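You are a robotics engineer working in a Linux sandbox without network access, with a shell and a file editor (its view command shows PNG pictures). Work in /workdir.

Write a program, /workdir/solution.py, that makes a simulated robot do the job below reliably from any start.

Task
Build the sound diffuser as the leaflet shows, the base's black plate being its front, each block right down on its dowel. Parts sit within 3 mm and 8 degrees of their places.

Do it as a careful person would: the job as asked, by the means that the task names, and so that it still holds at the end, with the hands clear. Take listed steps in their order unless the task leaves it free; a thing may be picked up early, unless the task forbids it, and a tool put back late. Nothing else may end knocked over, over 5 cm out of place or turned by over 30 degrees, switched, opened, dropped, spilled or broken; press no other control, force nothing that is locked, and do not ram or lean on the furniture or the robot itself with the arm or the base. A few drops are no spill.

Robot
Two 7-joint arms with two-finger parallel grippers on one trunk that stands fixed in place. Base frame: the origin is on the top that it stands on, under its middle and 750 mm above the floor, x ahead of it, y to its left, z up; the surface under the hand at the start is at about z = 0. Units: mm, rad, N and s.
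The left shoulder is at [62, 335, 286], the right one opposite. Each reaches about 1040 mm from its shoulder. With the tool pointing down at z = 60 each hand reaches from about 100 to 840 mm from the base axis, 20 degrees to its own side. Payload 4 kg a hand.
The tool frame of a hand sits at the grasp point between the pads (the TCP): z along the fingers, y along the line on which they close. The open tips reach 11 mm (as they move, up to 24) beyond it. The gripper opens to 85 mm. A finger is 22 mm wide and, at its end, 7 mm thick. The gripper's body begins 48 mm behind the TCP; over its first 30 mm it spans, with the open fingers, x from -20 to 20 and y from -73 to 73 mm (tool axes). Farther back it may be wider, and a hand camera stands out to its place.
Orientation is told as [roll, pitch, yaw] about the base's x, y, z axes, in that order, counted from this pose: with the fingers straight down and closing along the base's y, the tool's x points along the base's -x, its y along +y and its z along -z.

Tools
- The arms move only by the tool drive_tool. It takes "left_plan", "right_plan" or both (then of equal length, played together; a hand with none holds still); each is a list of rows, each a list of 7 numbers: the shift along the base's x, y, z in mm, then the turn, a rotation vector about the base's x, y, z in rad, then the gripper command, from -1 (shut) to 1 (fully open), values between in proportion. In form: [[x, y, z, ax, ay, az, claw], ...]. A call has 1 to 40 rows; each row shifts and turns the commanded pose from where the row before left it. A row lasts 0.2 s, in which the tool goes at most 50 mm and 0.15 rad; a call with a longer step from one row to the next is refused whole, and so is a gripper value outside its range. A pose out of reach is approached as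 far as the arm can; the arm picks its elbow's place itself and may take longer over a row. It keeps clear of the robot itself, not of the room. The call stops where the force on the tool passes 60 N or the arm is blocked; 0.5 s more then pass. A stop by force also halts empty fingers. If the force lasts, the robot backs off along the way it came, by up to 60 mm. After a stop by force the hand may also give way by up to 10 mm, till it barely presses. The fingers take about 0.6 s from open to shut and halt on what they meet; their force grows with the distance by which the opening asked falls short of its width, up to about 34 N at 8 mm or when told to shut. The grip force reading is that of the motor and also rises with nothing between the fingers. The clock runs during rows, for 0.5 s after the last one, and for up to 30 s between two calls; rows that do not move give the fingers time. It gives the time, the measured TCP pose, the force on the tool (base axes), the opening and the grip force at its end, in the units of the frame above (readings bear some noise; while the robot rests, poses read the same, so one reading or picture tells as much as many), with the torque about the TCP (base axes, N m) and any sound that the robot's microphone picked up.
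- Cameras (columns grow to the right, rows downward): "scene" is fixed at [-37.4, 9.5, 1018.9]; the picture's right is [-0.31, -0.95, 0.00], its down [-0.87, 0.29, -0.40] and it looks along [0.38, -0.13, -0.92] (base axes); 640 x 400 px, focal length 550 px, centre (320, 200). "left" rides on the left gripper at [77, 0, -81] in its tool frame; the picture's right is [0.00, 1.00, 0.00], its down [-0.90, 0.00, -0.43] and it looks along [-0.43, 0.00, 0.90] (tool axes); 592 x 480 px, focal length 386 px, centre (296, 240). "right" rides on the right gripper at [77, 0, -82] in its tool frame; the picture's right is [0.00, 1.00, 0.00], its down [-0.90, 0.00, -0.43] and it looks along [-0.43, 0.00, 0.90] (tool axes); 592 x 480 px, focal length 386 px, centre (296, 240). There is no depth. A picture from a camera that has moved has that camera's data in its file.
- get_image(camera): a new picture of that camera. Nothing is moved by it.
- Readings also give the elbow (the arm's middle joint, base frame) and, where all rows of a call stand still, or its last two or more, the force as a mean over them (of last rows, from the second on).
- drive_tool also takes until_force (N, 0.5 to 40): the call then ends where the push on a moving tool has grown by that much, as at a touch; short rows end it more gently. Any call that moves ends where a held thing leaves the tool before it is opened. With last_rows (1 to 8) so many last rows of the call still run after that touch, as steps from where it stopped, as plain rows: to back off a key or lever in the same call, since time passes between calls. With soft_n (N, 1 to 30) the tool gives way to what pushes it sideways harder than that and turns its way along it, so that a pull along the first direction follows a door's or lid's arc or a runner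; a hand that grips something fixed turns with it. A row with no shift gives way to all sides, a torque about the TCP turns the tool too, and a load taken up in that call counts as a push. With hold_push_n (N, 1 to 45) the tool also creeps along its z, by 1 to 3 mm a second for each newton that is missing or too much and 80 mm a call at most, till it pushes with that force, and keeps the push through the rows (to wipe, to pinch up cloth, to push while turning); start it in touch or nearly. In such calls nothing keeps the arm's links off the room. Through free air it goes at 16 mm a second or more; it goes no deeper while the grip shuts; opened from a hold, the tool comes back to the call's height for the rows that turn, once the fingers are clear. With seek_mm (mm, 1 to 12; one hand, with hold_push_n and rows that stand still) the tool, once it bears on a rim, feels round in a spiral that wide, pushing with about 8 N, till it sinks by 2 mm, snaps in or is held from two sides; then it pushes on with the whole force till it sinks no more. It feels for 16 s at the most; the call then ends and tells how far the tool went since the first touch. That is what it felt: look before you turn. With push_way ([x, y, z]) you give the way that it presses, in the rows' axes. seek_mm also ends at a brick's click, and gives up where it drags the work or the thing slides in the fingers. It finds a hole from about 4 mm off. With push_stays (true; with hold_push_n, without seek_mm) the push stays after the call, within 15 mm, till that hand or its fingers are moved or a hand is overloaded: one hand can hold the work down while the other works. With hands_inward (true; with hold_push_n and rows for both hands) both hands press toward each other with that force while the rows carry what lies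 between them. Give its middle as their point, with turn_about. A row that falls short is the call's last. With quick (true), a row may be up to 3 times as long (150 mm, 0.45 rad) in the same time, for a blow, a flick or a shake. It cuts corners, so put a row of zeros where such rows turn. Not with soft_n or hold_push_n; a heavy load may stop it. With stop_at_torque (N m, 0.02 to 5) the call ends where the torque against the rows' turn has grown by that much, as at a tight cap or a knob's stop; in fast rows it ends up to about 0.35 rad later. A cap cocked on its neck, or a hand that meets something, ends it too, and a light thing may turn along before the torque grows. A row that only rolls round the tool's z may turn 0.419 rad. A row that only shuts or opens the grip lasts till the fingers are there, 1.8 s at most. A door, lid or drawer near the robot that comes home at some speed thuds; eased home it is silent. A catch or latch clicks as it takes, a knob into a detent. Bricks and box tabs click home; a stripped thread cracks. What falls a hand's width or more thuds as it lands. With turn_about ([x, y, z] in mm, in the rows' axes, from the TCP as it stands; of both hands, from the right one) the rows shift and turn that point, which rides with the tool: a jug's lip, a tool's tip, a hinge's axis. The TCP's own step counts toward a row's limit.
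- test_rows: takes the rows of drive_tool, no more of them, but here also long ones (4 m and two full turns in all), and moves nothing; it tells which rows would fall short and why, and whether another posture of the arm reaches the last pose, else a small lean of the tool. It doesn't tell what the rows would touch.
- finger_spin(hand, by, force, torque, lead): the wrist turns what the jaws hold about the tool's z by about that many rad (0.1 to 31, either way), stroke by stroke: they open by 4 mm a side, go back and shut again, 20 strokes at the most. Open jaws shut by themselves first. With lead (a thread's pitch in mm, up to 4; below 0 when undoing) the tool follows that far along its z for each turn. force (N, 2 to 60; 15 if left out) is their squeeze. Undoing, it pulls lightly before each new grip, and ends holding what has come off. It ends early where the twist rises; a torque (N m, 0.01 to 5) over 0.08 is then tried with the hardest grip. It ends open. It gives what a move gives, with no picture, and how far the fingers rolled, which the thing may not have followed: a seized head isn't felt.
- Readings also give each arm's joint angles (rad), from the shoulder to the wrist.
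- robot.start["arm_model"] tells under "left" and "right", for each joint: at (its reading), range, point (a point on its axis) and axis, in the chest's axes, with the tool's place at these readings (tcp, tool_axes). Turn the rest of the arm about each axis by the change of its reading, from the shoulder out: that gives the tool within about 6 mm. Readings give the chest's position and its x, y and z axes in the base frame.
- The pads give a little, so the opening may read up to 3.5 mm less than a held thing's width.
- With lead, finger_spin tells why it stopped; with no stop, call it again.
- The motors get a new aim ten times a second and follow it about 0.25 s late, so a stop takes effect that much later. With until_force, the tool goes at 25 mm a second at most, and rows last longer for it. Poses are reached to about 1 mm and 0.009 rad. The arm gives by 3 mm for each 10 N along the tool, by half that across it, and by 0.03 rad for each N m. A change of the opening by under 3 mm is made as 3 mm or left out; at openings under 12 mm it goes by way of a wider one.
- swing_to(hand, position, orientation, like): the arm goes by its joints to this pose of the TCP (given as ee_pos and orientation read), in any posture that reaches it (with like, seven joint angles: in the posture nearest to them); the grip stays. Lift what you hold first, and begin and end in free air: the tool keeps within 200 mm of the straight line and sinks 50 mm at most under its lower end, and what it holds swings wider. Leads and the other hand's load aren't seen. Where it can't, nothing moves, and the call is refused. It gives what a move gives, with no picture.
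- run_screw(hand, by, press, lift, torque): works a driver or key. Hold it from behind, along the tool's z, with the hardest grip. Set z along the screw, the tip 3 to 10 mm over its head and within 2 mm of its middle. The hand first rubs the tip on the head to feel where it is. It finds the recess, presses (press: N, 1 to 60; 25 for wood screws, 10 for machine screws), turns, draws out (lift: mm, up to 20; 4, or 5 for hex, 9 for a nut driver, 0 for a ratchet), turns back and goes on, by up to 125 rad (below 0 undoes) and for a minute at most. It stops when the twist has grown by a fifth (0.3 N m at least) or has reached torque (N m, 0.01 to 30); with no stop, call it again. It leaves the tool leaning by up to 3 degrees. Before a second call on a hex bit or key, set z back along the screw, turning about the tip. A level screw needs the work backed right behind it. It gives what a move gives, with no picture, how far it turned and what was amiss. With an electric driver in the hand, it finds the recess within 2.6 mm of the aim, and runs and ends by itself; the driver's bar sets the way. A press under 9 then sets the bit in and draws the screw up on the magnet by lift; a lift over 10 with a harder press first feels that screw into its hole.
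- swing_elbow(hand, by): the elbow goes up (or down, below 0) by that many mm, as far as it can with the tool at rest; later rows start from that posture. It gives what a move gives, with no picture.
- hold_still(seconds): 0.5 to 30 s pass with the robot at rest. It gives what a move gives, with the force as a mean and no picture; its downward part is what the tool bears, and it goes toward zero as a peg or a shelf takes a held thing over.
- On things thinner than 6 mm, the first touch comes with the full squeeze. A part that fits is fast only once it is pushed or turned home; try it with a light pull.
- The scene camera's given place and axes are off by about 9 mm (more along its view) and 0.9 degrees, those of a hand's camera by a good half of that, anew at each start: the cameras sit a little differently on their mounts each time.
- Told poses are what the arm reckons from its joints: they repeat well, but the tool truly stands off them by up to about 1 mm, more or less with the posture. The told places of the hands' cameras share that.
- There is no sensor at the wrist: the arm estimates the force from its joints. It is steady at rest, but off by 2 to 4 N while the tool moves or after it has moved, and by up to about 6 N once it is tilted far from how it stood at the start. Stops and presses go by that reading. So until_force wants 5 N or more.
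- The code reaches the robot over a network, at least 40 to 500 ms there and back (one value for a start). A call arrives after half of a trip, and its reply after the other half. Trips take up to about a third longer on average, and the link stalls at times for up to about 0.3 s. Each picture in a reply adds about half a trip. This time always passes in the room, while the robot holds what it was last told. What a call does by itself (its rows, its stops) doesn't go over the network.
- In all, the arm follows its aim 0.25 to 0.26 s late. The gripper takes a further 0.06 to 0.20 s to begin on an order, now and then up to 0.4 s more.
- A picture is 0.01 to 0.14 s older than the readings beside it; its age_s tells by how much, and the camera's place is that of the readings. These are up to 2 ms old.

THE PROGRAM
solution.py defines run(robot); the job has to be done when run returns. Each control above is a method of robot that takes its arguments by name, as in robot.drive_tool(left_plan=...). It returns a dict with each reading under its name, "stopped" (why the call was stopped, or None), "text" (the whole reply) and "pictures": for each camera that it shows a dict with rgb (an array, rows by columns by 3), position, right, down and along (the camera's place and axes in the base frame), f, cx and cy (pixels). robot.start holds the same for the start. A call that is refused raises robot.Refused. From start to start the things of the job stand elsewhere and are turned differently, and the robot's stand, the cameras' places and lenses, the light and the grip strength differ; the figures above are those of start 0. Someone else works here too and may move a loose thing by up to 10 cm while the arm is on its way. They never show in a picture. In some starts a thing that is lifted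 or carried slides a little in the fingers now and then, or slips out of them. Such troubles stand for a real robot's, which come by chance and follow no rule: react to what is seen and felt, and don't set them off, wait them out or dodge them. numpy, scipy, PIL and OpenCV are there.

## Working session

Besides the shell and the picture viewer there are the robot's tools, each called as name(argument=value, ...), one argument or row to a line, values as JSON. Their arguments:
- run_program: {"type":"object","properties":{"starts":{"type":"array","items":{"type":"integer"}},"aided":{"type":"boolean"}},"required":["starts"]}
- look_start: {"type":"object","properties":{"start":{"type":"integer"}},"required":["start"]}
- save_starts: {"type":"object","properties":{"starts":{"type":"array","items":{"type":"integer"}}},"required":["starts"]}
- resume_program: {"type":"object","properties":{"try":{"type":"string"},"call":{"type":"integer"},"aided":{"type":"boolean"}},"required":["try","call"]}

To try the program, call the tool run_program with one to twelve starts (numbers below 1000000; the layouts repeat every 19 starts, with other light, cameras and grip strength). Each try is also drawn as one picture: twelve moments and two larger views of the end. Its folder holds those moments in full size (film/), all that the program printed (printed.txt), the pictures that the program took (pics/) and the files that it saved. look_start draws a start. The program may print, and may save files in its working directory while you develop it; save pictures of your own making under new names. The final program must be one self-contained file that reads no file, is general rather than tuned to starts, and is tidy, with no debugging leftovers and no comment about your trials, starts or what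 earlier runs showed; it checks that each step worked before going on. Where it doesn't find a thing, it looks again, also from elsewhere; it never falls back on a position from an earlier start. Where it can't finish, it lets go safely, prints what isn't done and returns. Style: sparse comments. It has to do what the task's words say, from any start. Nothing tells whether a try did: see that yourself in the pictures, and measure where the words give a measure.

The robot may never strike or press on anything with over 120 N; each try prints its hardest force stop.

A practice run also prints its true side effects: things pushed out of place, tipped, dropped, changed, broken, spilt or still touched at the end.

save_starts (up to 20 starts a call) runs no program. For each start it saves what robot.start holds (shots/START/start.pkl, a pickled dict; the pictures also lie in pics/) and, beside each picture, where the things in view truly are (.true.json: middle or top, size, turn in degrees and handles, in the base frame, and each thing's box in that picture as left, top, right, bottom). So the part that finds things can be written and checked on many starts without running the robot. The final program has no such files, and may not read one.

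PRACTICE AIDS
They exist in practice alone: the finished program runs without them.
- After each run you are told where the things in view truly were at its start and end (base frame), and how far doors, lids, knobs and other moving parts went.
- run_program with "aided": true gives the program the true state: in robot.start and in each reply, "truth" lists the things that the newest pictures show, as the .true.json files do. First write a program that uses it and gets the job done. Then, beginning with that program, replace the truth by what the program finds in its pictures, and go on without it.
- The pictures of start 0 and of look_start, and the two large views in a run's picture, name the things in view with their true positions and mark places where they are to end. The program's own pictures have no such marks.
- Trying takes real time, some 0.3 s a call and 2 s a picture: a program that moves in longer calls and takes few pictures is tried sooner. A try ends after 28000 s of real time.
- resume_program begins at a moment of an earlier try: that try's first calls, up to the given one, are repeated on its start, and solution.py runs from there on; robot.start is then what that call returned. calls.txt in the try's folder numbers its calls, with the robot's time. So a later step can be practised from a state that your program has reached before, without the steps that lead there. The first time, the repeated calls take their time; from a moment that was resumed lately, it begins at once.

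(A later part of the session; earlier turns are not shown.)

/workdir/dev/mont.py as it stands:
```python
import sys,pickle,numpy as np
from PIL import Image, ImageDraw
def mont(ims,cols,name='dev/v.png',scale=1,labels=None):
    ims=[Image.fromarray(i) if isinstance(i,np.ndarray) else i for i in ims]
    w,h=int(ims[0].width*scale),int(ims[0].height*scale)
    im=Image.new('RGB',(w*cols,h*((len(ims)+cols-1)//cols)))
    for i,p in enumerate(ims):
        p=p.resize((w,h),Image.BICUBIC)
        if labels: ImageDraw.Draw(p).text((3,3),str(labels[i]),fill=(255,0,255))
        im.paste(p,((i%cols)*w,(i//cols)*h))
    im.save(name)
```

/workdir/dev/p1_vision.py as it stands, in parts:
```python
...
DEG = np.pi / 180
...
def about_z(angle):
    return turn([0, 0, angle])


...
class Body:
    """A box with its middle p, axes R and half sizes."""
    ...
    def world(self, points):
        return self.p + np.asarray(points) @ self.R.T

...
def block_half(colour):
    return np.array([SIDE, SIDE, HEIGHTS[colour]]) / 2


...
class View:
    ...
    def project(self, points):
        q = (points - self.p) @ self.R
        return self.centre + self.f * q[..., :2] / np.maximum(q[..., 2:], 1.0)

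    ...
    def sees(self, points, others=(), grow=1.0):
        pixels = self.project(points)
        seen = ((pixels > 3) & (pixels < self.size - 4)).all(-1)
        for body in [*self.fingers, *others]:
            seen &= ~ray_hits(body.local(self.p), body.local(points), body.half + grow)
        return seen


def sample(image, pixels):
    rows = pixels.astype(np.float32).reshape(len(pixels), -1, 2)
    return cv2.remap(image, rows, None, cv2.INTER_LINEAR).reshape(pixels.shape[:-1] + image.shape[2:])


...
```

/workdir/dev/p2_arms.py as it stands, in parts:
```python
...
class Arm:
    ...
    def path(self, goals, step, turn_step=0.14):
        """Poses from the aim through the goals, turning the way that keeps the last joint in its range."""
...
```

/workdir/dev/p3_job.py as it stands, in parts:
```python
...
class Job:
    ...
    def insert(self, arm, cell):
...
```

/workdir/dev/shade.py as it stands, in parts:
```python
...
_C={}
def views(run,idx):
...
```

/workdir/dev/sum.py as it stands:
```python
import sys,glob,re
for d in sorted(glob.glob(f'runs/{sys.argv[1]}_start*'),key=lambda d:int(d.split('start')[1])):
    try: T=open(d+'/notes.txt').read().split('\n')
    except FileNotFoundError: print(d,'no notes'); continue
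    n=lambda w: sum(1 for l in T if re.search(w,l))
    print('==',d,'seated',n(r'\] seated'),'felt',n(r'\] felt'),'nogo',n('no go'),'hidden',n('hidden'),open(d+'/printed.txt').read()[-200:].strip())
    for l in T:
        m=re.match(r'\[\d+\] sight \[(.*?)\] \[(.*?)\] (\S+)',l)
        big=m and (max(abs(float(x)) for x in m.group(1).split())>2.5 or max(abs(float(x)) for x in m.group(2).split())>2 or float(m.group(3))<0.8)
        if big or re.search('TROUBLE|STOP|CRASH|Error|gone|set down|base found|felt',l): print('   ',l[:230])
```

run_program(
  starts=[5,7,8,10,14,17,22,25],
  aided=true,
)

```text
start 5: the program ran to its end; ended at 258 s after 179 calls; force stops 0; side effects: diffuser block is still touched; picture: runs/011_start5/film.png
truly, at the start (base frame, mm): diffuser base middle [204.0, -119.0, 21.0], turned -89.0 degrees; yellow block middle [189.0, 245.0, 32.0], turned -88.0 degrees; blue block middle [331.0, 245.0, 56.0], turned -90.0 degrees; white block middle [174.0, -295.0, 20.0], turned -86.0 degrees; red block middle [260.0, 245.0, 44.0], turned -87.0 degrees; white block middle [189.0, 173.0, 20.0], turned -89.0 degrees; red block middle [244.0, -287.0, 44.0], turned -85.0 degrees; blue block middle [315.0, -279.0, 56.0], turned -87.0 degrees; yellow block middle [182.0, -366.0, 32.0], turned -82.0 degrees; blue block middle [331.0, 173.0, 56.0], turned -90.0 degrees; yellow block middle [252.0, -359.0, 32.0], turned -86.0 degrees; red block middle [260.0, 173.0, 44.0], turned -87.0 degrees; white block middle [323.0, -351.0, 20.0], turned -83.0 degrees; leaflet middle [527.0, -109.0, 133.0], turned -98.0 degrees; white lead middle [285.0, -481.0, 4.0]; purple lead middle [284.0, -541.0, 4.0]
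truly, at the end (base frame, mm): diffuser base middle [204.0, -119.0, 21.0], turned -89.0 degrees; yellow block middle [205.0, -180.0, 56.0], turned -90.0 degrees; blue block middle [331.0, 245.0, 56.0], turned -90.0 degrees; white block middle [165.0, -140.0, 44.0], turned -179.0 degrees; red block middle [260.0, 82.0, 78.0], turned 1.0 degrees; white block middle [204.0, -60.0, 44.0], turned -90.0 degrees; red block middle [244.0, -287.0, 44.0], turned -85.0 degrees; blue block middle [315.0, -279.0, 56.0], turned -87.0 degrees; yellow block middle [164.0, -60.0, 56.0], turned 1.0 degrees; blue block middle [331.0, 173.0, 56.0], turned -90.0 degrees; yellow block middle [245.0, -99.0, 56.0], turned -89.0 degrees; red block middle [245.0, -139.0, 68.0], turned -90.0 degrees; white block middle [245.0, -179.0, 44.0], turned 1.0 degrees; black block tray middle [260.0, 209.0, 6.0], turned -90.0 degrees; red plug middle [192.0, 309.0, 7.0], turned -90.0 degrees; red lead middle [284.0, 329.0, 4.0]
Not finished: the held block could not be made out

start 7: the program ran to its end; ended at 104 s after 61 calls; force stops 0; side effects: diffuser block is still touched; picture: runs/011_start7/film.png
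truly, at the start (base frame, mm): diffuser base middle [256.0, -110.0, 21.0], turned -97.0 degrees; yellow block middle [239.0, 245.0, 32.0], turned -88.0 degrees; white block middle [211.0, -278.0, 20.0], turned -99.0 degrees; red block middle [310.0, 245.0, 44.0], turned -87.0 degrees; white block middle [239.0, 173.0, 20.0], turned -89.0 degrees; red block middle [281.0, -287.0, 44.0], turned -98.0 degrees; blue block middle [352.0, -297.0, 56.0], turned -100.0 degrees; yellow block middle [202.0, -350.0, 32.0], turned -95.0 degrees; blue block middle [381.0, 173.0, 56.0], turned -90.0 degrees; yellow block middle [272.0, -359.0, 32.0], turned -99.0 degrees; red block middle [310.0, 173.0, 44.0], turned -87.0 degrees; white block middle [342.0, -368.0, 20.0], turned -96.0 degrees; leaflet middle [585.0, -115.0, 133.0], turned -85.0 degrees; purple lead middle [334.0, -541.0, 4.0]; orange lead middle [334.0, -601.0, 4.0]; white lead middle [335.0, -481.0, 4.0]
truly, at the end (base frame, mm): diffuser base middle [256.0, -110.0, 21.0], turned -97.0 degrees; yellow block middle [239.0, 245.0, 32.0], turned -88.0 degrees; white block middle [211.0, -278.0, 20.0], turned -99.0 degrees; red block middle [310.0, 245.0, 44.0], turned -87.0 degrees; white block middle [275.0, -51.0, 146.0], turned -96.0 degrees; red block middle [281.0, -287.0, 44.0], turned -98.0 degrees; blue block middle [352.0, -297.0, 56.0], turned -100.0 degrees; yellow block middle [202.0, -350.0, 32.0], turned -95.0 degrees; blue block middle [381.0, 173.0, 56.0], turned -90.0 degrees; yellow block middle [272.0, -359.0, 32.0], turned -99.0 degrees; red block middle [310.0, 173.0, 44.0], turned -87.0 degrees; white block middle [290.0, -174.0, 44.0], turned -7.0 degrees; leaflet middle [585.0,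 -115.0, 133.0], turned -85.0 degrees; black block tray middle [310.0, 209.0, 6.0], turned -90.0 degrees; grey block tray middle [277.0, -323.0, 6.0], turned -97.0 degrees; yellow lead middle [334.0, 449.0, 4.0]
Not finished: no place was found to put a block down

start 8: the program ran to its end; ended at 342 s after 228 calls; force stops 0; side effects: none; picture: runs/011_start8/film.png
truly, at the start (base frame, mm): diffuser base middle [266.0, -114.0, 21.0], turned -102.0 degrees; yellow block middle [209.0, 242.0, 32.0], turned -88.0 degrees; blue block middle [351.0, 241.0, 56.0], turned -90.0 degrees; white block middle [239.0, -285.0, 20.0], turned -92.0 degrees; red block middle [280.0, 242.0, 44.0], turned -87.0 degrees; white block middle [208.0, 170.0, 20.0], turned -89.0 degrees; red block middle [310.0, -285.0, 44.0], turned -91.0 degrees; blue block middle [381.0, -285.0, 56.0], turned -93.0 degrees; yellow block middle [239.0, -357.0, 32.0], turned -88.0 degrees; blue block middle [350.0, 169.0, 56.0], turned -90.0 degrees; yellow block middle [310.0, -357.0, 32.0], turned -92.0 degrees; red block middle [279.0, 170.0, 44.0], turned -87.0 degrees; white block middle [381.0, -357.0, 20.0], turned -89.0 degrees; leaflet middle [593.0, -64.0, 133.0], turned -85.0 degrees; white lead middle [335.0, -481.0, 4.0]; purple lead middle [334.0, -541.0, 4.0]
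truly, at the end (base frame, mm): diffuser base middle [266.0, -114.0, 21.0], turned -102.0 degrees; yellow block middle [255.0, -173.0, 56.0], turned -102.0 degrees; blue block middle [262.0, -134.0, 80.0], turned 168.0 degrees; white block middle [279.0, -56.0, 44.0], turned -102.0 degrees; red block middle [216.0, -165.0, 68.0], turned 169.0 degrees; white block middle [224.0, -126.0, 44.0], turned -101.0 degrees; red block middle [302.0, -142.0, 68.0], turned -101.0 degrees; blue block middle [232.0, -87.0, 80.0], turned -12.0 degrees; yellow block middle [240.0, -48.0, 56.0], turned -101.0 degrees; blue block middle [318.0, -63.0, 80.0], turned -101.0 degrees; yellow block middle [310.0, -103.0, 56.0], turned -12.0 degrees; red block middle [271.0, -94.0, 68.0], turned -103.0 degrees; white block middle [294.0, -181.0, 44.0], turned -11.0 degrees; white lead middle [335.0, -481.0, 4.0]; yellow lead middle [334.0, 449.0, 4.0]; purple lead middle [334.0, -541.0, 4.0]

start 10: the program ran to its end; ended at 343 s after 235 calls; force stops 0; side effects: none; picture: runs/011_start10/film.png
truly, at the start (base frame, mm): diffuser base middle [258.0, -108.0, 21.0], turned -112.0 degrees; yellow block middle [173.0, 242.0, 32.0], turned -88.0 degrees; blue block middle [315.0, 242.0, 56.0], turned -90.0 degrees; white block middle [189.0, -285.0, 20.0], turned -92.0 degrees; red block middle [244.0, 242.0, 44.0], turned -87.0 degrees; white block middle [174.0, 170.0, 20.0], turned -89.0 degrees; red block middle [260.0, -285.0, 44.0], turned -91.0 degrees; blue block middle [331.0, -285.0, 56.0], turned -93.0 degrees; yellow block middle [189.0, -357.0, 32.0], turned -88.0 degrees; blue block middle [316.0, 170.0, 56.0], turned -90.0 degrees; yellow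 block middle [260.0, -357.0, 32.0], turned -92.0 degrees; red block middle [245.0, 170.0, 44.0], turned -87.0 degrees; white block middle [331.0, -357.0, 20.0], turned -89.0 degrees; leaflet middle [525.0, -64.0, 133.0], turned -80.0 degrees; white lead middle [285.0, -481.0, 4.0]; purple lead middle [284.0, -541.0, 4.0]
truly, at the end (base frame, mm): diffuser base middle [260.0, -106.0, 21.0], turned -111.0 degrees; yellow block middle [305.0, -102.0, 56.0], turned -111.0 degrees; blue block middle [231.0, -73.0, 80.0], turned -111.0 degrees; white block middle [283.0, -50.0, 44.0], turned -111.0 degrees; red block middle [291.0, -139.0, 68.0], turned -110.0 degrees; white block middle [276.0, -176.0, 44.0], turned -111.0 degrees; red block middle [202.0, -147.0, 68.0], turned -21.0 degrees; blue block middle [254.0, -125.0, 80.0], turned -21.0 degrees; yellow block middle [246.0, -36.0, 56.0], turned -20.0 degrees; blue block middle [320.0, -65.0, 80.0], turned -111.0 degrees; yellow block middle [239.0, -162.0, 56.0], turned -113.0 degrees; red block middle [268.0, -87.0, 68.0], turned -21.0 degrees; white block middle [216.0, -110.0, 44.0], turned 69.0 degrees; white lead middle [285.0, -481.0, 4.0]; purple lead middle [284.0, -541.0, 4.0]; orange lead middle [284.0, -601.0, 4.0]

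start 14: the program ran to its end; ended at 153 s after 77 calls; force stops 0; side effects: none; picture: runs/011_start14/film.png
truly, at the start (base frame, mm): diffuser base middle [199.0, -59.0, 21.0], turned -109.0 degrees; yellow block middle [189.0, 295.0, 32.0], turned -88.0 degrees; blue block middle [331.0, 295.0, 56.0], turned -90.0 degrees; white block middle [165.0, -236.0, 20.0], turned -91.0 degrees; red block middle [260.0, 295.0, 44.0], turned -87.0 degrees; white block middle [189.0, 223.0, 20.0], turned -89.0 degrees; red block middle [236.0, -234.0, 44.0], turned -90.0 degrees; blue block middle [307.0, -233.0, 56.0], turned -92.0 degrees; yellow block middle [166.0, -308.0, 32.0], turned -87.0 degrees; blue block middle [331.0, 223.0, 56.0], turned -90.0 degrees; yellow block middle [237.0, -306.0, 32.0], turned -91.0 degrees; red block middle [260.0, 223.0, 44.0], turned -87.0 degrees; white block middle [308.0, -305.0, 20.0], turned -88.0 degrees; leaflet middle [509.0, -49.0, 133.0], turned -91.0 degrees; white lead middle [285.0, -431.0, 4.0]; purple lead middle [284.0, -491.0, 4.0]
truly, at the end (base frame, mm): diffuser base middle [199.0, -59.0, 21.0], turned -109.0 degrees; yellow block middle [189.0, 295.0, 32.0], turned -88.0 degrees; blue block middle [331.0, 295.0, 56.0], turned -90.0 degrees; white block middle [165.0, -236.0, 20.0], turned -91.0 degrees; red block middle [260.0, 295.0, 44.0], turned -87.0 degrees; white block middle [189.0, 223.0, 20.0], turned -89.0 degrees; red block middle [236.0, -234.0, 44.0], turned -90.0 degrees; blue block middle [307.0, -233.0, 56.0], turned -92.0 degrees; yellow block middle [166.0, -308.0, 32.0], turned -87.0 degrees; blue block middle [331.0, 223.0, 56.0], turned -90.0 degrees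; yellow block middle [237.0, -306.0, 32.0], turned -91.0 degrees; red block middle [260.0, 223.0, 44.0], turned -87.0 degrees; white block middle [308.0, -305.0, 20.0], turned -88.0 degrees; black block tray middle [260.0, 259.0, 6.0], turned -90.0 degrees; red plug middle [192.0, 359.0, 7.0], turned -90.0 degrees; purple lead middle [284.0, -491.0, 4.0]
Not finished: not all blocks were found

start 17: the program ran to its end; ended at 419 s after 244 calls; force stops 0; side effects: none; picture: runs/011_start17/film.png
truly, at the start (base frame, mm): diffuser base middle [204.0, -72.0, 21.0], turned -80.0 degrees; yellow block middle [189.0, 295.0, 32.0], turned -88.0 degrees; blue block middle [331.0, 295.0, 56.0], turned -90.0 degrees; white block middle [189.0, -235.0, 20.0], turned -92.0 degrees; red block middle [260.0, 295.0, 44.0], turned -87.0 degrees; white block middle [189.0, 223.0, 20.0], turned -89.0 degrees; red block middle [260.0, -235.0, 44.0], turned -91.0 degrees; blue block middle [331.0, -235.0, 56.0], turned -93.0 degrees; yellow block middle [189.0, -307.0, 32.0], turned -88.0 degrees; blue block middle [331.0, 223.0, 56.0], turned -90.0 degrees; yellow block middle [260.0, -307.0, 32.0], turned -92.0 degrees; red block middle [260.0, 223.0, 44.0], turned -87.0 degrees; white block middle [331.0, -307.0, 20.0], turned -89.0 degrees; leaflet middle [522.0, -32.0, 133.0], turned -92.0 degrees; white lead middle [285.0, -431.0, 4.0]; purple lead middle [284.0, -491.0, 4.0]
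truly, at the end (base frame, mm): diffuser base middle [204.0, -72.0, 21.0], turned -80.0 degrees; yellow block middle [155.0, -19.0, 56.0], turned -81.0 degrees; blue block middle [162.0, -59.0, 80.0], turned -171.0 degrees; white block middle [194.0, -13.0, 44.0], turned -170.0 degrees; red block middle [202.0, -52.0, 68.0], turned -80.0 degrees; white block middle [255.0, -123.0, 44.0], turned -80.0 degrees; red block middle [175.0, -138.0, 68.0], turned -170.0 degrees; blue block middle [234.0, -5.0, 80.0], turned -81.0 degrees; yellow block middle [215.0, -131.0, 56.0], turned -80.0 degrees; blue block middle [208.0, -91.0, 80.0], turned -170.0 degrees; yellow block middle [241.0, -45.0, 56.0], turned -80.0 degrees; red block middle [247.0, -84.0, 68.0], turned -80.0 degrees; white block middle [169.0, -98.0, 44.0], turned 10.0 degrees; purple lead middle [284.0, -491.0, 4.0]; yellow lead middle [284.0, 499.0, 4.0]; white lead middle [285.0, -431.0, 4.0]

start 22: the program ran to its end; ended at 333 s after 226 calls; force stops 0; side effects: none; picture: runs/011_start22/film.png
truly, at the start (base frame, mm): diffuser base middle [199.0, -65.0, 21.0], turned -85.0 degrees; yellow block middle [189.0, 295.0, 32.0], turned -88.0 degrees; blue block middle [331.0, 295.0, 56.0], turned -90.0 degrees; white block middle [189.0, -247.0, 20.0], turned -84.0 degrees; red block middle [260.0, 295.0, 44.0], turned -87.0 degrees; white block middle [189.0, 223.0, 20.0], turned -89.0 degrees; red block middle [259.0, -237.0, 44.0], turned -83.0 degrees; blue block middle [329.0, -227.0, 56.0], turned -85.0 degrees; yellow block middle [199.0, -319.0, 32.0], turned -80.0 degrees; blue block middle [331.0, 223.0, 56.0], turned -90.0 degrees; yellow block middle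 [269.0, -309.0, 32.0], turned -84.0 degrees; red block middle [260.0, 223.0, 44.0], turned -87.0 degrees; white block middle [339.0, -298.0, 20.0], turned -81.0 degrees; leaflet middle [537.0, -34.0, 133.0], turned -87.0 degrees; white lead middle [285.0, -431.0, 4.0]; purple lead middle [284.0, -491.0, 4.0]
truly, at the end (base frame, mm): diffuser base middle [199.0, -65.0, 21.0], turned -85.0 degrees; yellow block middle [155.0, -9.0, 56.0], turned 5.0 degrees; blue block middle [158.0, -49.0, 80.0], turned -176.0 degrees; white block middle [195.0, -5.0, 44.0], turned -175.0 degrees; red block middle [198.0, -45.0, 68.0], turned -85.0 degrees; white block middle [244.0, -121.0, 44.0], turned -85.0 degrees; red block middle [165.0, -128.0, 68.0], turned -175.0 degrees; blue block middle [235.0, -2.0, 80.0], turned -86.0 degrees; yellow block middle [205.0, -125.0, 56.0], turned -84.0 degrees; blue block middle [202.0, -85.0, 80.0], turned -175.0 degrees; yellow block middle [238.0, -42.0, 56.0], turned -85.0 degrees; red block middle [241.0, -81.0, 68.0], turned -84.0 degrees; white block middle [161.0, -89.0, 44.0], turned -85.0 degrees; purple lead middle [284.0, -491.0, 4.0]; yellow lead middle [284.0, 499.0, 4.0]; blue lead middle [284.0, 439.0, 4.0]

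start 25: the program ran to its end; ended at 308 s after 231 calls; force stops 0; side effects: none; picture: runs/011_start25/film.png
truly, at the start (base frame, mm): diffuser base middle [282.0, -113.0, 21.0], turned -98.0 degrees; yellow block middle [239.0, 245.0, 32.0], turned -88.0 degrees; blue block middle [381.0, 245.0, 56.0], turned -90.0 degrees; white block middle [246.0, -291.0, 20.0], turned -90.0 degrees; red block middle [310.0, 245.0, 44.0], turned -87.0 degrees; white block middle [239.0, 173.0, 20.0], turned -89.0 degrees; red block middle [317.0, -289.0, 44.0], turned -89.0 degrees; blue block middle [388.0, -286.0, 56.0], turned -91.0 degrees; yellow block middle [249.0, -363.0, 32.0], turned -86.0 degrees; blue block middle [381.0, 173.0, 56.0], turned -90.0 degrees; yellow block middle [320.0, -361.0, 32.0], turned -90.0 degrees; red block middle [310.0, 173.0, 44.0], turned -87.0 degrees; white block middle [391.0, -358.0, 20.0], turned -87.0 degrees; white lead middle [335.0, -481.0, 4.0]; purple lead middle [334.0, -541.0, 4.0]; orange lead middle [334.0, -601.0, 4.0]
truly, at the end (base frame, mm): diffuser base middle [282.0, -113.0, 21.0], turned -98.0 degrees; yellow block middle [274.0, -173.0, 56.0], turned -99.0 degrees; blue block middle [280.0, -133.0, 80.0], turned 171.0 degrees; white block middle [240.0, -128.0, 44.0], turned -98.0 degrees; red block middle [234.0, -167.0, 68.0], turned 172.0 degrees; white block middle [291.0, -54.0, 44.0], turned -98.0 degrees; red block middle [319.0, -139.0, 68.0], turned -98.0 degrees; blue block middle [246.0, -88.0, 80.0], turned -8.0 degrees; yellow block middle [252.0, -48.0, 56.0], turned -98.0 degrees; blue block middle [331.0, -59.0, 80.0], turned -99.0 degrees; yellow block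 middle [326.0, -99.0, 56.0], turned -8.0 degrees; red block middle [286.0, -94.0, 68.0], turned -98.0 degrees; white block middle [314.0, -179.0, 44.0], turned -8.0 degrees; white lead middle [335.0, -481.0, 4.0]; yellow lead middle [334.0, 449.0, 4.0]; purple lead middle [334.0, -541.0, 4.0]
```

```bash
cd /workdir; python3 dev/sum.py 011
```

```text
== runs/011_start5 seated 7 felt 0 nogo 0 hidden 1 Not finished: the held block could not be made out
    [105] sight [0.11 0.66 4.78] [ 0.04  0.04 -0.01] 1.00 <yellow [ 204.9 -178.3   95.6] yaw 90.1 lean 0.2 err [-0.1 -0.3 -0.4] 0.1 t1>
    [164] sight [-5.7   0.18 10.16] [  0.02 -23.09   0.04] 0.60 <red [198.8 -99.5  69.2] yaw -89.3 lean 22.9 err [ -6.2  -0.5 -11.8] -0.3 t0>
    [164] TROUBLE the block sits badly in the fingers
    [167] sight [ 3.49 -0.74 14.11] [ 0.05 13.27 -0.04] 0.35 <red [260.6  88.8  53.1] yaw -0.0 lean 13.4 err [  0.6   7.8 -24.9] -1.0 t23>
    [167] TROUBLE the held block could not be made out
    [170] sight [ 6.97 -0.3  18.05] [-0.02  3.47 -0.07] 0.38 <red [260.9  93.5  51.1] yaw -0.0 lean 3.6 err [  0.9  12.5 -26.9] -1.0 t23>
    [170] TROUBLE the held block could not be made out
    [173] sight [ 7.61 -1.38 18.49] [ 0.01  3.91 -0.11] 0.46 <red [259.7  94.2  50.7] yaw -0.0 lean 3.9 err [ -1.3  12.2 -27.3] -1.0 t23>
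    [173] TROUBLE the held block could not be made out
    [176] sight [ 6.1  -0.43 24.46] [-0.05  4.82 -0.02] 0.31 <red [260.8  95.5  44.7] yaw -0.2 lean 4.9 err [ -0.2  13.5 -33.3] -1.2 t23>
    [176] TROUBLE the held block could not be made out
    [179] sight [ 3.83 -0.41 13.86] [ 0.05 13.54 -0.03] 0.37 <red [260.6  88.9  53.7] yaw 0.1 lean 13.5 err [  0.6   6.9 -24.3] -0.9 t23>
    [179] TROUBLE the held block could not be made out
== runs/011_start7 seated 1 felt 0 nogo 0 hidden 1 Not finished: no place was found to put a block down
    [55] sight [-16.08   0.37  -3.05] [-0.04 25.76  0.02] 1.00 <white [246.9 -48.9  73.6] yaw 173.5 lean 25.7 err [-15.1   1.1   5.6] -0.5 t0>
    [56] TROUBLE the block sits badly in the fingers
    [57] TROUBLE no place was found to put a block down
    [58] TROUBLE no place was found to put a block down
    [59] TROUBLE no place was found to put a block down
    [60] TROUBLE no place was found to put a block down
    [61] TROUBLE no place was found to put a block down
== runs/011_start8 seated 12 felt 1 nogo 0 hidden 1 
    [77] sight [-0.32  0.35  5.01] [ 0.06  0.54 -0.09] 0.97 <white [ 223.9 -128.    64.5] yaw -12.0 lean 0.8 err [-0.1 -1.   0.5] -0.0 t2>
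    [156] sight [-0.43 -1.48  3.37] [-0.12  0.49 -0.04] 0.98 <red [273.6 -94.2 156.7] yaw 167.8 lean 0.4 err [ 0.6 -0.2 -0.3] -0.2 t0>
    [163] felt True 2.95
    [222] sight [-0.72  0.08  7.21] [ 0.26 -0.03  0.11] 1.00 <blue [231.6 -87.5 188.8] yaw -102.1 lean 0.4 err [-0.4 -1.5 -0.2] -0.1 t0>
== runs/011_start10 seated 12 felt 1 nogo 0 hidden 3 
    [41] sight [-0.87 -0.73  5.78] [-0.02 -0.33 -0.11] 1.00 <white [ 273.7 -177.8   64.9] yaw -21.2 lean 0.0 err [-0.3  0.2  0.9] -0.2 t0>
    [110] STOP drive_tool stopped in row 3 (left hand): it sank and bears again, or is held from two sides; the commanded pose is now the measured one [[241.60 -155.40 89.40]] 
    [111] felt True 0.48
    [114] TROUBLE a block was not seen on its dowel
== runs/011_start14 seated 0 felt 0 nogo 0 hidden 0 Not finished: not all blocks were found
    [66] base found <wood [198.8 -62.9  17.6] yaw -18.3 lean 0.2 err [-0.9 -3.6  0.6] 0.7 t0>
== runs/011_start17 seated 12 felt 0 nogo 0 hidden 2 
    [106] sight [-1.55  0.89 17.4 ] [-0.14 -1.88 -0.03] 0.68 <yellow [ 213.4 -129.7   82.8] yaw -170.1 lean 1.9 err [-0.6  1.3 -0.2] -1.1 t2>
    [118] TROUBLE a block was not where it had been
== runs/011_start22 seated 12 felt 0 nogo 0 hidden 0 
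    [74] sight [0.83 0.93 1.36] [ 0.01 -2.91 -0.1 ] 0.92 <white [158.5 -88.6  68.1] yaw 95.1 lean 2.9 err [-2.5  0.4  1.1] 0.1 t3>
    [121] sight [ 1.44 -0.67  3.89] [-0.03  1.2  -0.05] 0.91 <yellow [152.1  -7.9  95.2] yaw -175.0 lean 1.2 err [0.1 1.1 2.2] 0.0 t1>
    [137] sight [-0.   -0.89  2.9 ] [-0.27  0.5  -0.08] 0.96 <red [240.9 -81.5 132.4] yaw -85.2 lean 0.5 err [-0.1 -0.5 -0.6] -0.2 t1>
    [216] sight [0.52 1.31 5.56] [0.05 0.14 0.16] 0.96 <blue [155.4 -49.7 189.5] yaw 4.4 lean 0.2 err [-1.6  1.3 -0.5] 0.4 t1>
== runs/011_start25 seated 12 felt 0 nogo 0 hidden 1 
```

```bash
cd /workdir && python3 dev/shade.py 011_start5:164,167 011_start7:55 011_start17:106,118 011_start22:74; grep -B7 -m1 TROUBLE runs/011_start5/notes.txt | cut -c1-220;  grep -B5 -m1 TROUBLE runs/011_start7/notes.txt | cut -c1-220; grep -B16 -A6 -m1 TROUBLE runs/011_start17/notes.txt | cut -c1-220; grep "candidate\|calib" runs/011_start14/notes.txt | cut -c1-170 | head -40
```

```text
[159] base <wood [ 204.9 -119.3   16.8] yaw 0.6 lean 0.0 err [ 0.1 -0.3 -0.2] -0.4 t0> 1.00 145
[159] shift 2.00 0.30
[161] sight [ 0.54  0.21 -0.03] [-0.    0.16 -0.14] 0.98 <red [204.4 -99.2 155.4] yaw -89.4 lean 0.2 err [-0.6 -0.2 -0.6] -0.4 t0>
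[161] base <wood [ 204.8 -119.7   16.8] yaw 0.6 lean 0.0 err [-0.  -0.7 -0.2] -0.4 t0> 1.00 145
[161] shift 0.58 0.17
[163] lowered (1, 1) True 11.83 [-0.2 -0.3  0.3]
[164] sight [-5.7   0.18 10.16] [  0.02 -23.09   0.04] 0.60 <red [198.8 -99.5  69.2] yaw -89.3 lean 22.9 err [ -6.2  -0.5 -11.8] -0.3 t0>
[164] TROUBLE the block sits badly in the fingers
[52] hidden
[53] gripped 38.00
[55] sight [-16.08   0.37  -3.05] [-0.04 25.76  0.02] 1.00 <white [246.9 -48.9  73.6] yaw 173.5 lean 25.7 err [-15.1   1.1   5.6] -0.5 t0>
[55] base <wood [ 256.9 -109.5   16.9] yaw -6.6 lean 0.0 err [ 0.1  0.6 -0.1] 0.4 t0> 0.98 98
[55] shift 16.96 25.69
[56] TROUBLE the block sits badly in the fingers
[94] lowered (0, 1) True 0.20 [-0.2 -0.4  1. ]
[97] seated (0, 1) [0.09 0.08 0.54] -0.61 0.98
[98] move left <yellow [ 188.4 -306.    31.4] yaw -178.8 lean 0.2 err [-0.6  1.  -0.6] -0.8 t0> to [ 213.86 -129.6    56.  ] cost 3.88 91.24 99.70 7.00 6.87 58.00 False
[100] confirm <yellow [ 188.  -306.    31.6] yaw -178.3 lean 0.1 err [-1.   1.  -0.4] -0.3 t0> [-0.41 -0.04  0.17] 1.00
[103] confirm <yellow [ 188.  -305.7   31.9] yaw -178.7 lean 0.3 err [-1.   1.3 -0.1] -0.7 t0> [-0.    0.32  0.3 ] 0.98
[104] gripped 38.00
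[106] sight [-1.55  0.89 17.4 ] [-0.14 -1.88 -0.03] 0.68 <yellow [ 213.4 -129.7   82.8] yaw -170.1 lean 1.9 err [-0.6  1.3 -0.2] -1.1 t2>
[106] base <wood [203.8 -70.4  16.9] yaw 9.7 lean 0.0 err [-1.   1.5 -0.1] -0.3 t0> 1.00 102
[106] shift 0.63 1.93
[109] sight [-0.32  0.21  0.19] [-0.1  -0.05 -0.14] 0.96 <yellow [ 214.3 -129.3   99.7] yaw -170.0 lean 0.3 err [-0.7  0.7 -0.3] -1.0 t1>
[109] base <wood [203.7 -70.4  16.8] yaw 9.6 lean 0.0 err [-1.1  1.4 -0.2] -0.4 t0> 1.00 103
[109] shift 0.61 0.49
[111] lowered (1, 3) True -0.06 [ 0.4 -0.5  2.4]
[114] seated (1, 3) [ 0.37 -0.3   0.61] 0.18 0.96
[116] move right <yellow [188.2 296.   31.7] yaw -87.3 lean 0.1 err [-0.8  1.  -0.3] 0.7 t0> to [154.19 -17.98  56.  ] cost 8.08 -177.34 -170.35 7.00 7.06 58.00 False
[118] confirm <yellow [191.1 297.4  31.5] yaw -86.9 lean 0.1 err [ 2.1 69.4 -0.5] 4.1 t0> [ 2.96  1.41 -0.23] 0.00
[118] TROUBLE a block was not where it had been
[123] track base <wood [203.7 -70.4  17. ] yaw 9.6 lean 0.0 err [-1.1  1.4  0. ] -0.4 t0> 0.00
[134] track base <wood [203.9 -70.3  17.6] yaw 9.7 lean 0.0 err [-0.9  1.5  0.6] -0.3 t0> 0.83
[134]   candidate True <yellow [ 464.6 -192.6   33.2] yaw 67.5 lean 0.0 err [249.6 -61.6 -22.8] -32.5 t0> -0.04 0 3
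[134]   candidate True <yellow [ 486.  -144.6   32.8] yaw -90.9 lean 0.1 err [245.  -99.6 -23.2] -9.9 t0> 0.43 0.25 3
[134]   candidate True <yellow [188.1 229.2  32.9] yaw -90.4 lean 0.0 err [-0.9  1.2  0.9] 0.6 t0> 2.49 0.96 3
[134]   hole 1 0.75 0.01
[16] calibrated left [-3.25 -0.97 -2.37 -0.    0.01 -0.01] [0.19 0.18 0.20 0.10] <wood [200.8 -61.1  16.8] yaw -18.3 lean 0.0 err [ 1.  -1.8 -0.2] 0.7 t0>
[32] calibrated right [ 0.12 -0.65 -1.63  0.   -0.01 -0.02] [0.18 0.23 0.09 0.20] <wood [199.6 -60.2  17.1] yaw -18.6 lean 0.0 err [-0.1 -0.9  0.1] 0.4 t0>
[32]   candidate True <blue [ 307.4 -233.    57.8] yaw 177.2 lean 0.0 err [ 0.4 -0.   1.8] -0.8 t0> 2.47 0.92 3
[32]   candidate True <blue [330.  223.8  59.4] yaw 179.7 lean 0.2 err [-1.   0.8  3.4] -0.3 t0> 1.16 0.74 2
[32]   candidate True <blue [460.8 -10.8  53.8] yaw -78.2 lean 0.4 err [ 129.8 -233.8   -2.2] 11.8 t0> 0.42 0.30 2
[32]   candidate True <blue [457.5 -15.3  54.9] yaw -103.7 lean 0.3 err [150.5 217.7  -1.1] -11.7 t0> 0.43 0.39 3
[32]   candidate True <blue [329.7 295.9  57.8] yaw -89.7 lean 0.3 err [-1.3  0.9  1.8] 0.3 t0> 0.76 0.99 1
[32]   candidate True <red [ 237.2 -235.2   47. ] yaw -179.2 lean 0.1 err [ 1.2 -1.2  3. ] 0.8 t0> 2.19 0.90 3
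[32]   candidate True <red [ 456.9 -164.3   41.8] yaw -87.3 lean 0.1 err [220.9  69.7  -2.2] 2.7 t0> 0.56 0.21 3
[32]   candidate True <red [258.  223.4  43. ] yaw 2.5 lean 0.0 err [-2.   0.4 -1. ] -0.5 t0> 1.54 0.81 2
[32]   candidate True <red [458.7 -31.   43.7] yaw -105.6 lean 0.0 err [222.7 203.   -0.3] -15.6 t0> 0.20 0 2
[32]   candidate True <red [259.1 295.6  44.2] yaw 4.1 lean 0.1 err [-0.9  0.6  0.2] 1.1 t0> 0.84 0.98 1
[32]   candidate True <yellow [ 474.1 -160.8   29.3] yaw 130.8 lean 0.0 err [237.1 145.2  -2.7] 41.8 t0> 0.19 0 4
[32]   candidate True <yellow [ 239.1 -306.8   33.4] yaw 178.8 lean 0.2 err [ 2.1 -0.8  1.4] -0.2 t0> 2.22 0.84 3
[32]   candidate True <yellow [ 168.3 -309.5   33.9] yaw -86.1 lean 0.2 err [ 2.3 -1.5  1.9] 0.9 t0> 1.75 0.82 3
[32]   candidate True <yellow [186.5 295.6  29.9] yaw -177.9 lean 0.1 err [-2.5  0.6 -2.1] 0.1 t0> 0.83 0.84 2
[32]   candidate True <white [ 309.8 -304.8   22.9] yaw 92.5 lean 0.0 err [1.8 0.2 2.9] 0.5 t0> 0.67 0.95 3
[32]   candidate True <white [ 167.  -237.2   24.1] yaw 89.0 lean 0.1 err [ 2.  -1.2  4.1] 0.0 t0> 0.45 0.83 3
[32]   candidate True <white [ 479.4 -218.9   19.9] yaw 43.8 lean 90.0 err [171.4  86.1  -0.1] 41.8 t0> 0.33 0.25 3
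[32]   candidate True <white [ 475.  -220.5   20.3] yaw -6.7 lean 90.0 err [167.   84.5   0.3] -8.7 t0> 0.33 0.25 3
[32]   candidate True <white [ 594.  -246.3   19.5] yaw 123.1 lean 0.0 err [286.   58.7  -0.5] 31.1 t0> 0.11 0 3
[32]   candidate False <white [446.3  94.5  26.3] yaw -120.2 lean 83.5 err [ 257.3 -128.5    6.3] -31.2 t0> -0.31 0 3
[32]   candidate False <white [ 423.3 -182.5   31.9] yaw -1.8 lean 89.3 err [115.3 122.5  11.9] -3.8 t0> 0.62 0.51 3
[32]   candidate False <white [ 485.6 -220.7   22.7] yaw 85.3 lean 62.9 err [177.6  84.3   2.7] -6.7 t0> 0.49 0.41 3
[32]   candidate False <white [ 478.6 -212.1   35.3] yaw -86.4 lean 63.8 err [170.6  92.9  15.3] 1.6 t0> 0.49 0.21 3
[32]   candidate False <white [ 424.8 -192.5   26.9] yaw -92.1 lean 18.5 err [116.8 112.5   6.9] -4.1 t0> 0.60 0.49 3
[32]   candidate False <white [ 459.6 -154.1   40.4] yaw 174.2 lean 21.4 err [151.6 150.9  20.4] -7.8 t0> -0.13 0 3
[32]   candidate False <white [ 482.1 -213.    29.8] yaw -83.4 lean 62.7 err [174.1  92.    9.8] 4.6 t0> 0.51 0.25 3
[32]   candidate False <white [ 597.6 -289.    20.7] yaw -103.4 lean 31.5 err [289.6  16.    0.7] -15.4 t0> 0.21 0 3
[44]   candidate False <white [ 412.8 -111.7   31.7] yaw 101.4 lean 51.4 err [104.8 193.3  11.7] 9.4 t0> 0.24 0 1
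[55]   candidate True <white [ 475.8 -220.1   19.4] yaw -12.6 lean 90.0 err [167.8  84.9  -0.6] -14.6 t0> 0.35 0.23 3
[55]   candidate True <white [ 475.2 -219.6   20.8] yaw -8.0 lean 90.0 err [167.2  85.4   0.8] -10.0 t0> 0.35 0.23 3
[55]   candidate True <white [ 603.5 -290.1   20.7] yaw 176.3 lean 0.0 err [295.5  14.9   0.7] -5.7 t0> 0.13 0 3
[55]   candidate False <white [ 208.6 -423.9   28.6] yaw -90.2 lean 74.2 err [ -99.4 -118.9    8.6] -2.2 t0> -0.02 0 2
[55]   candidate False <white [ 438.  -183.3   31.1] yaw 84.4 lean 66.2 err [130.  121.7  11.1] -7.6 t0> 0.45 0.33 3
[55]   candidate False <white [ 476.6 -215.4   37.6] yaw 174.2 lean 64.6 err [168.6  89.6  17.6] -7.8 t0> 0.54 0.33 3
[55]   candidate False <white [ 441.9 -191.6   27.4] yaw 158.5 lean 82.5 err [133.9 113.4   7.4] -23.5 t0> 0.47 0.36 3
[55]   candidate False <white [ 445.6 -182.6   13.1] yaw -136.5 lean 72.8 err [137.6 122.4  -6.9] 41.5 t0> 0.48 0.36 3
[55]   candidate False <white [ 453.1 -153.8   27.9] yaw 87.4 lean 26.6 err [145.1 151.2   7.9] -4.6 t0> -0.16 0 3
[55]   candidate False <white [ 479.3 -218.1   32.1] yaw 174.7 lean 26.5 err [171.3  86.9  12.1] -7.3 t0> 0.54 0.32 3
```

View /workdir/dev/v.png

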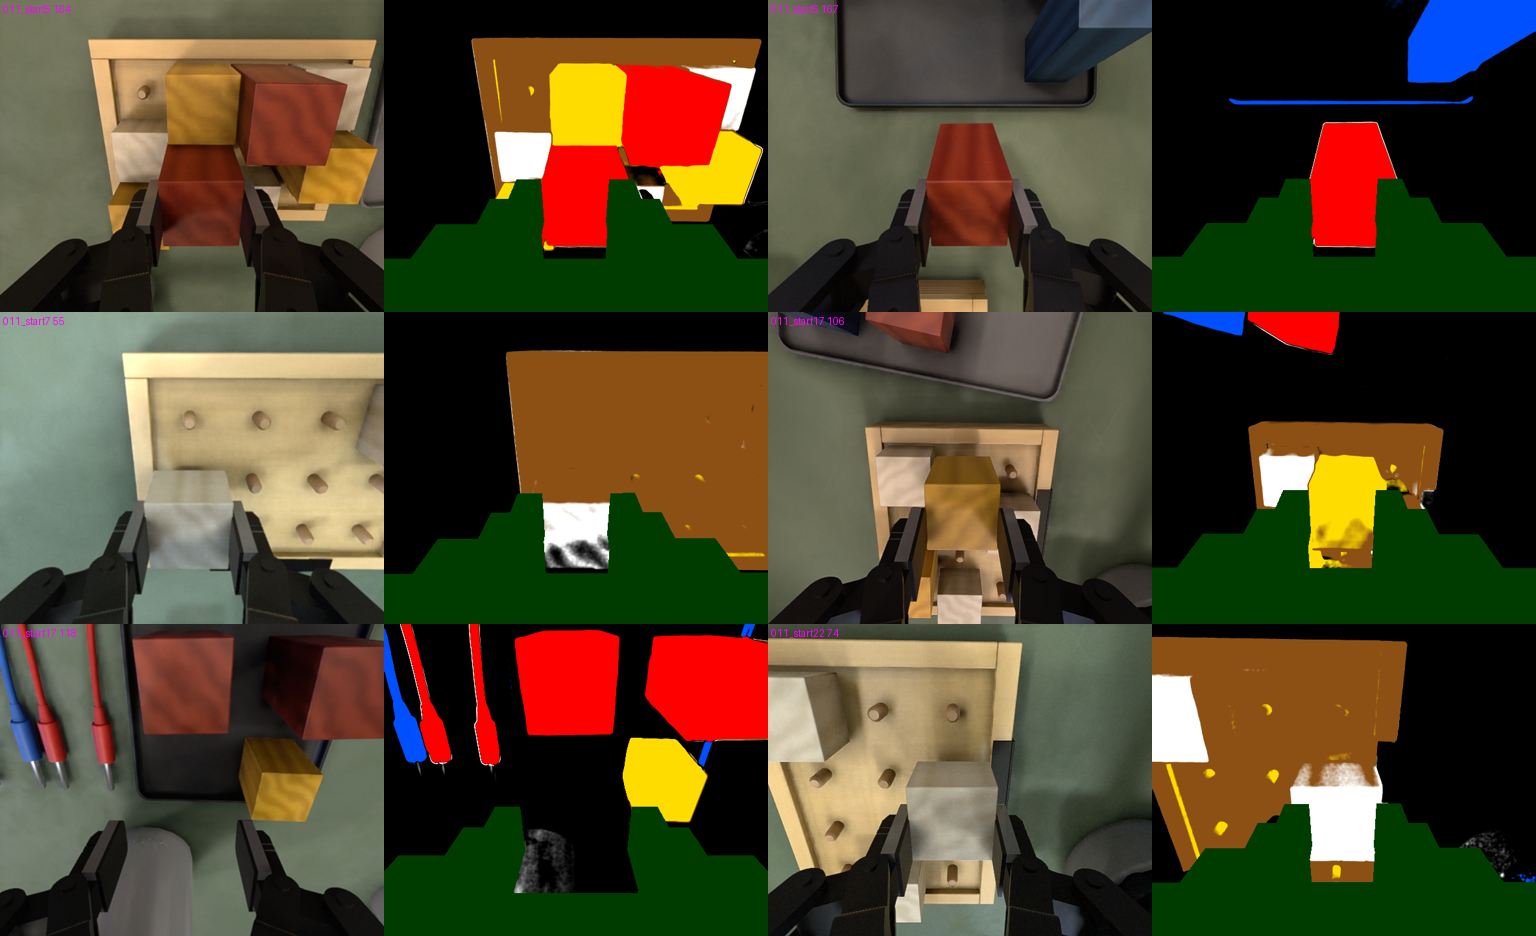

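```bash
cd /workdir && python3 - <<'E'
import pickle
st,L=pickle.load(open('runs/011_start14/log.pkl','rb'))
print([(i,k['camera']) for i,(n,k,r) in enumerate(L) if n=='get_image'])
print([(i,r['text'][:150]) for i,(n,k,r) in enumerate(L) if n=='test_rows' and 'short' in r['text']])
E
python3 dev/shade.py 011_start14:2,4,6,9,12,15
```

```text
[(2, 'left'), (4, 'left'), (6, 'left'), (9, 'left'), (12, 'left'), (15, 'left'), (17, 'left'), (20, 'right'), (22, 'right'), (25, 'right'), (28, 'right'), (31, 'right'), (34, 'right'), (37, 'right'), (40, 'right'), (43, 'right'), (45, 'right'), (47, 'right'), (50, 'left'), (52, 'left'), (54, 'left'), (56, 'left'), (58, 'left'), (60, 'left'), (63, 'right'), (65, 'right'), (67, 'right'), (69, 'right'), (72, 'left'), (74, 'left'), (76, 'left')]
[]
```

View /workdir/dev/v.png

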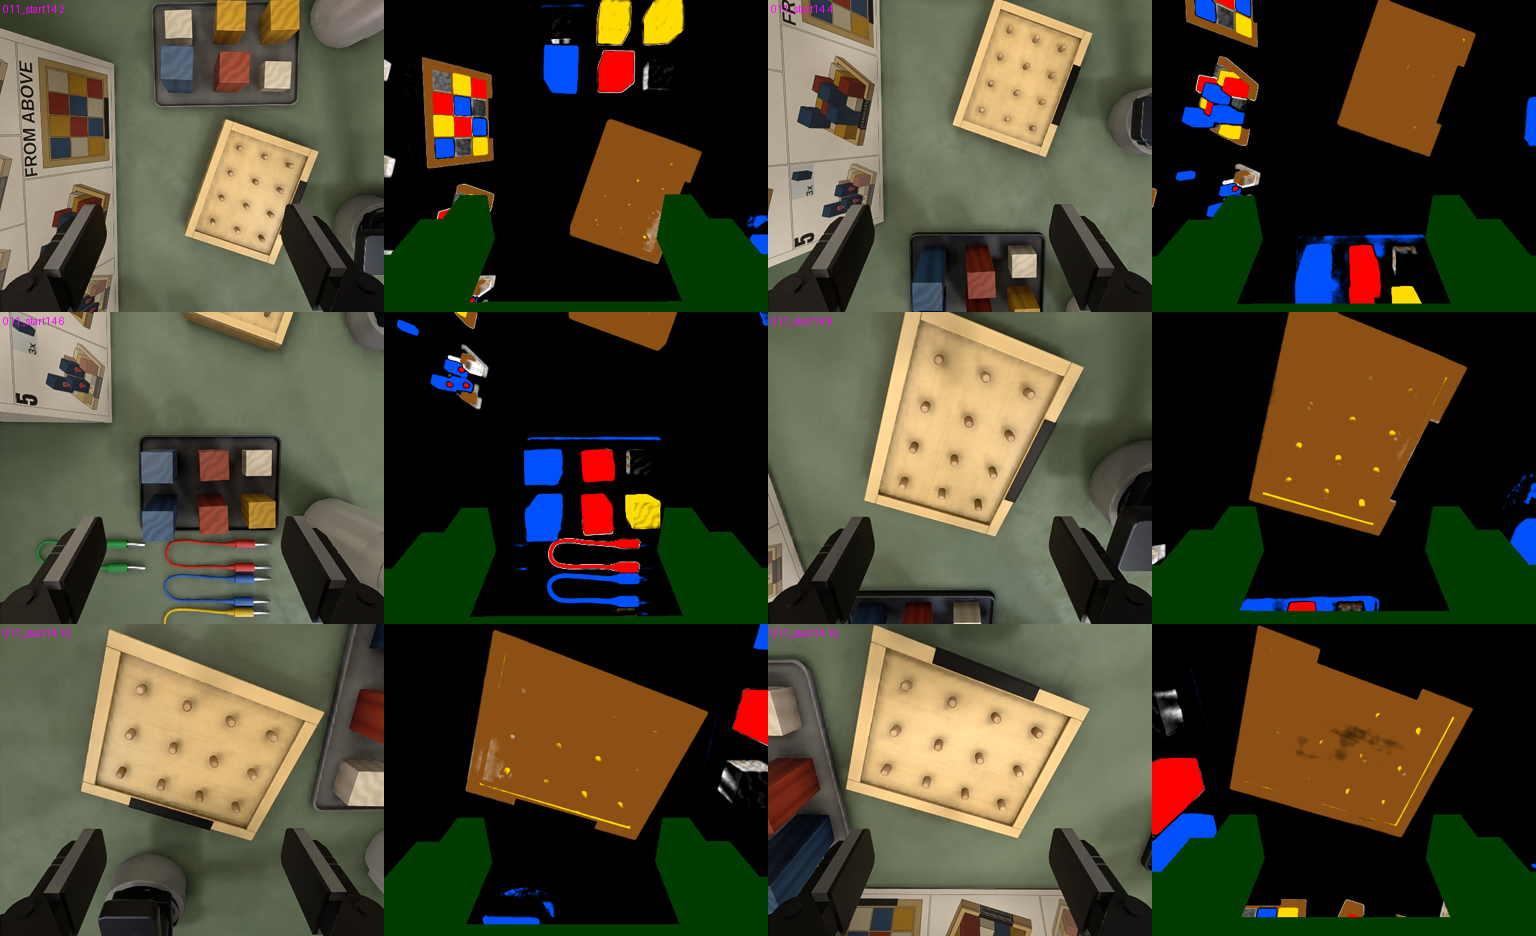

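```bash
cd /workdir && cat > dev/tones.py <<'E'
import sys,glob; sys.path.insert(0,'dev')
from shade import *
def body(t):
    c=t['name'].split()[0]
    return Body(t['centre'],about_z(t['yaw']*DEG),block_half(c),c)
for d in sorted(glob.glob('runs/00[678]_*')+glob.glob('runs/01[01]_*')):
    if d.startswith('runs/006'): continue
    run=d[5:]; st,L=pickle.load(open(d+'/log.pkl','rb')); _C[run]=(st,L)
    P=[i for i,l in enumerate(L) if l[0]=='get_image'][:12]
    V=views(run,P)
    for h in ('left','right'):
        acc={c:[] for c in ('white','yellow','wood')}; tab=None
        for i,v in zip(P,V):
            if L[i][1]['camera']!=h: continue
            tab=v.lens.table
            B=[body(t) for t in v.truth if t['name'].endswith(' block')]
            for b in B:
                if b.colour in acc:
                    q=b.world([[x,y,b.half[2]] for x in (-6,0,6) for y in (-6,0,6)])
                    if v.sees(q,[o for o in B if o is not b],8).all(): acc[b.colour].append(np.median(sample(v.tone,v.project(q)[None])[0],0))
            for t in v.truth:
                if t['name']=='diffuser base':
                    q=np.array([[t['centre'][0]+x,t['centre'][1]+y,28] for x in (-30,-10,10,30) for y in (-30,-10,10,30)])
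                    if v.sees(q).all(): acc['wood'].append(np.median(sample(v.tone,v.project(q)[None])[0],0))
        print(run[4:],h[0],'table',np.round(tab,2),*[f'{c[:2]} {np.round(np.median(acc[c],0),2)}' for c in acc if acc[c]])
    del _C[run]
E
python3 dev/tones.py
```

```text
Traceback (most recent call last):
  File "/workdir/dev/tones.py", line 8, in <module>
    run=d[5:]; st,L=pickle.load(open(d+'/log.pkl','rb')); _C[run]=(st,L)
                                                          ^^
NameError: name '_C' is not defined
```

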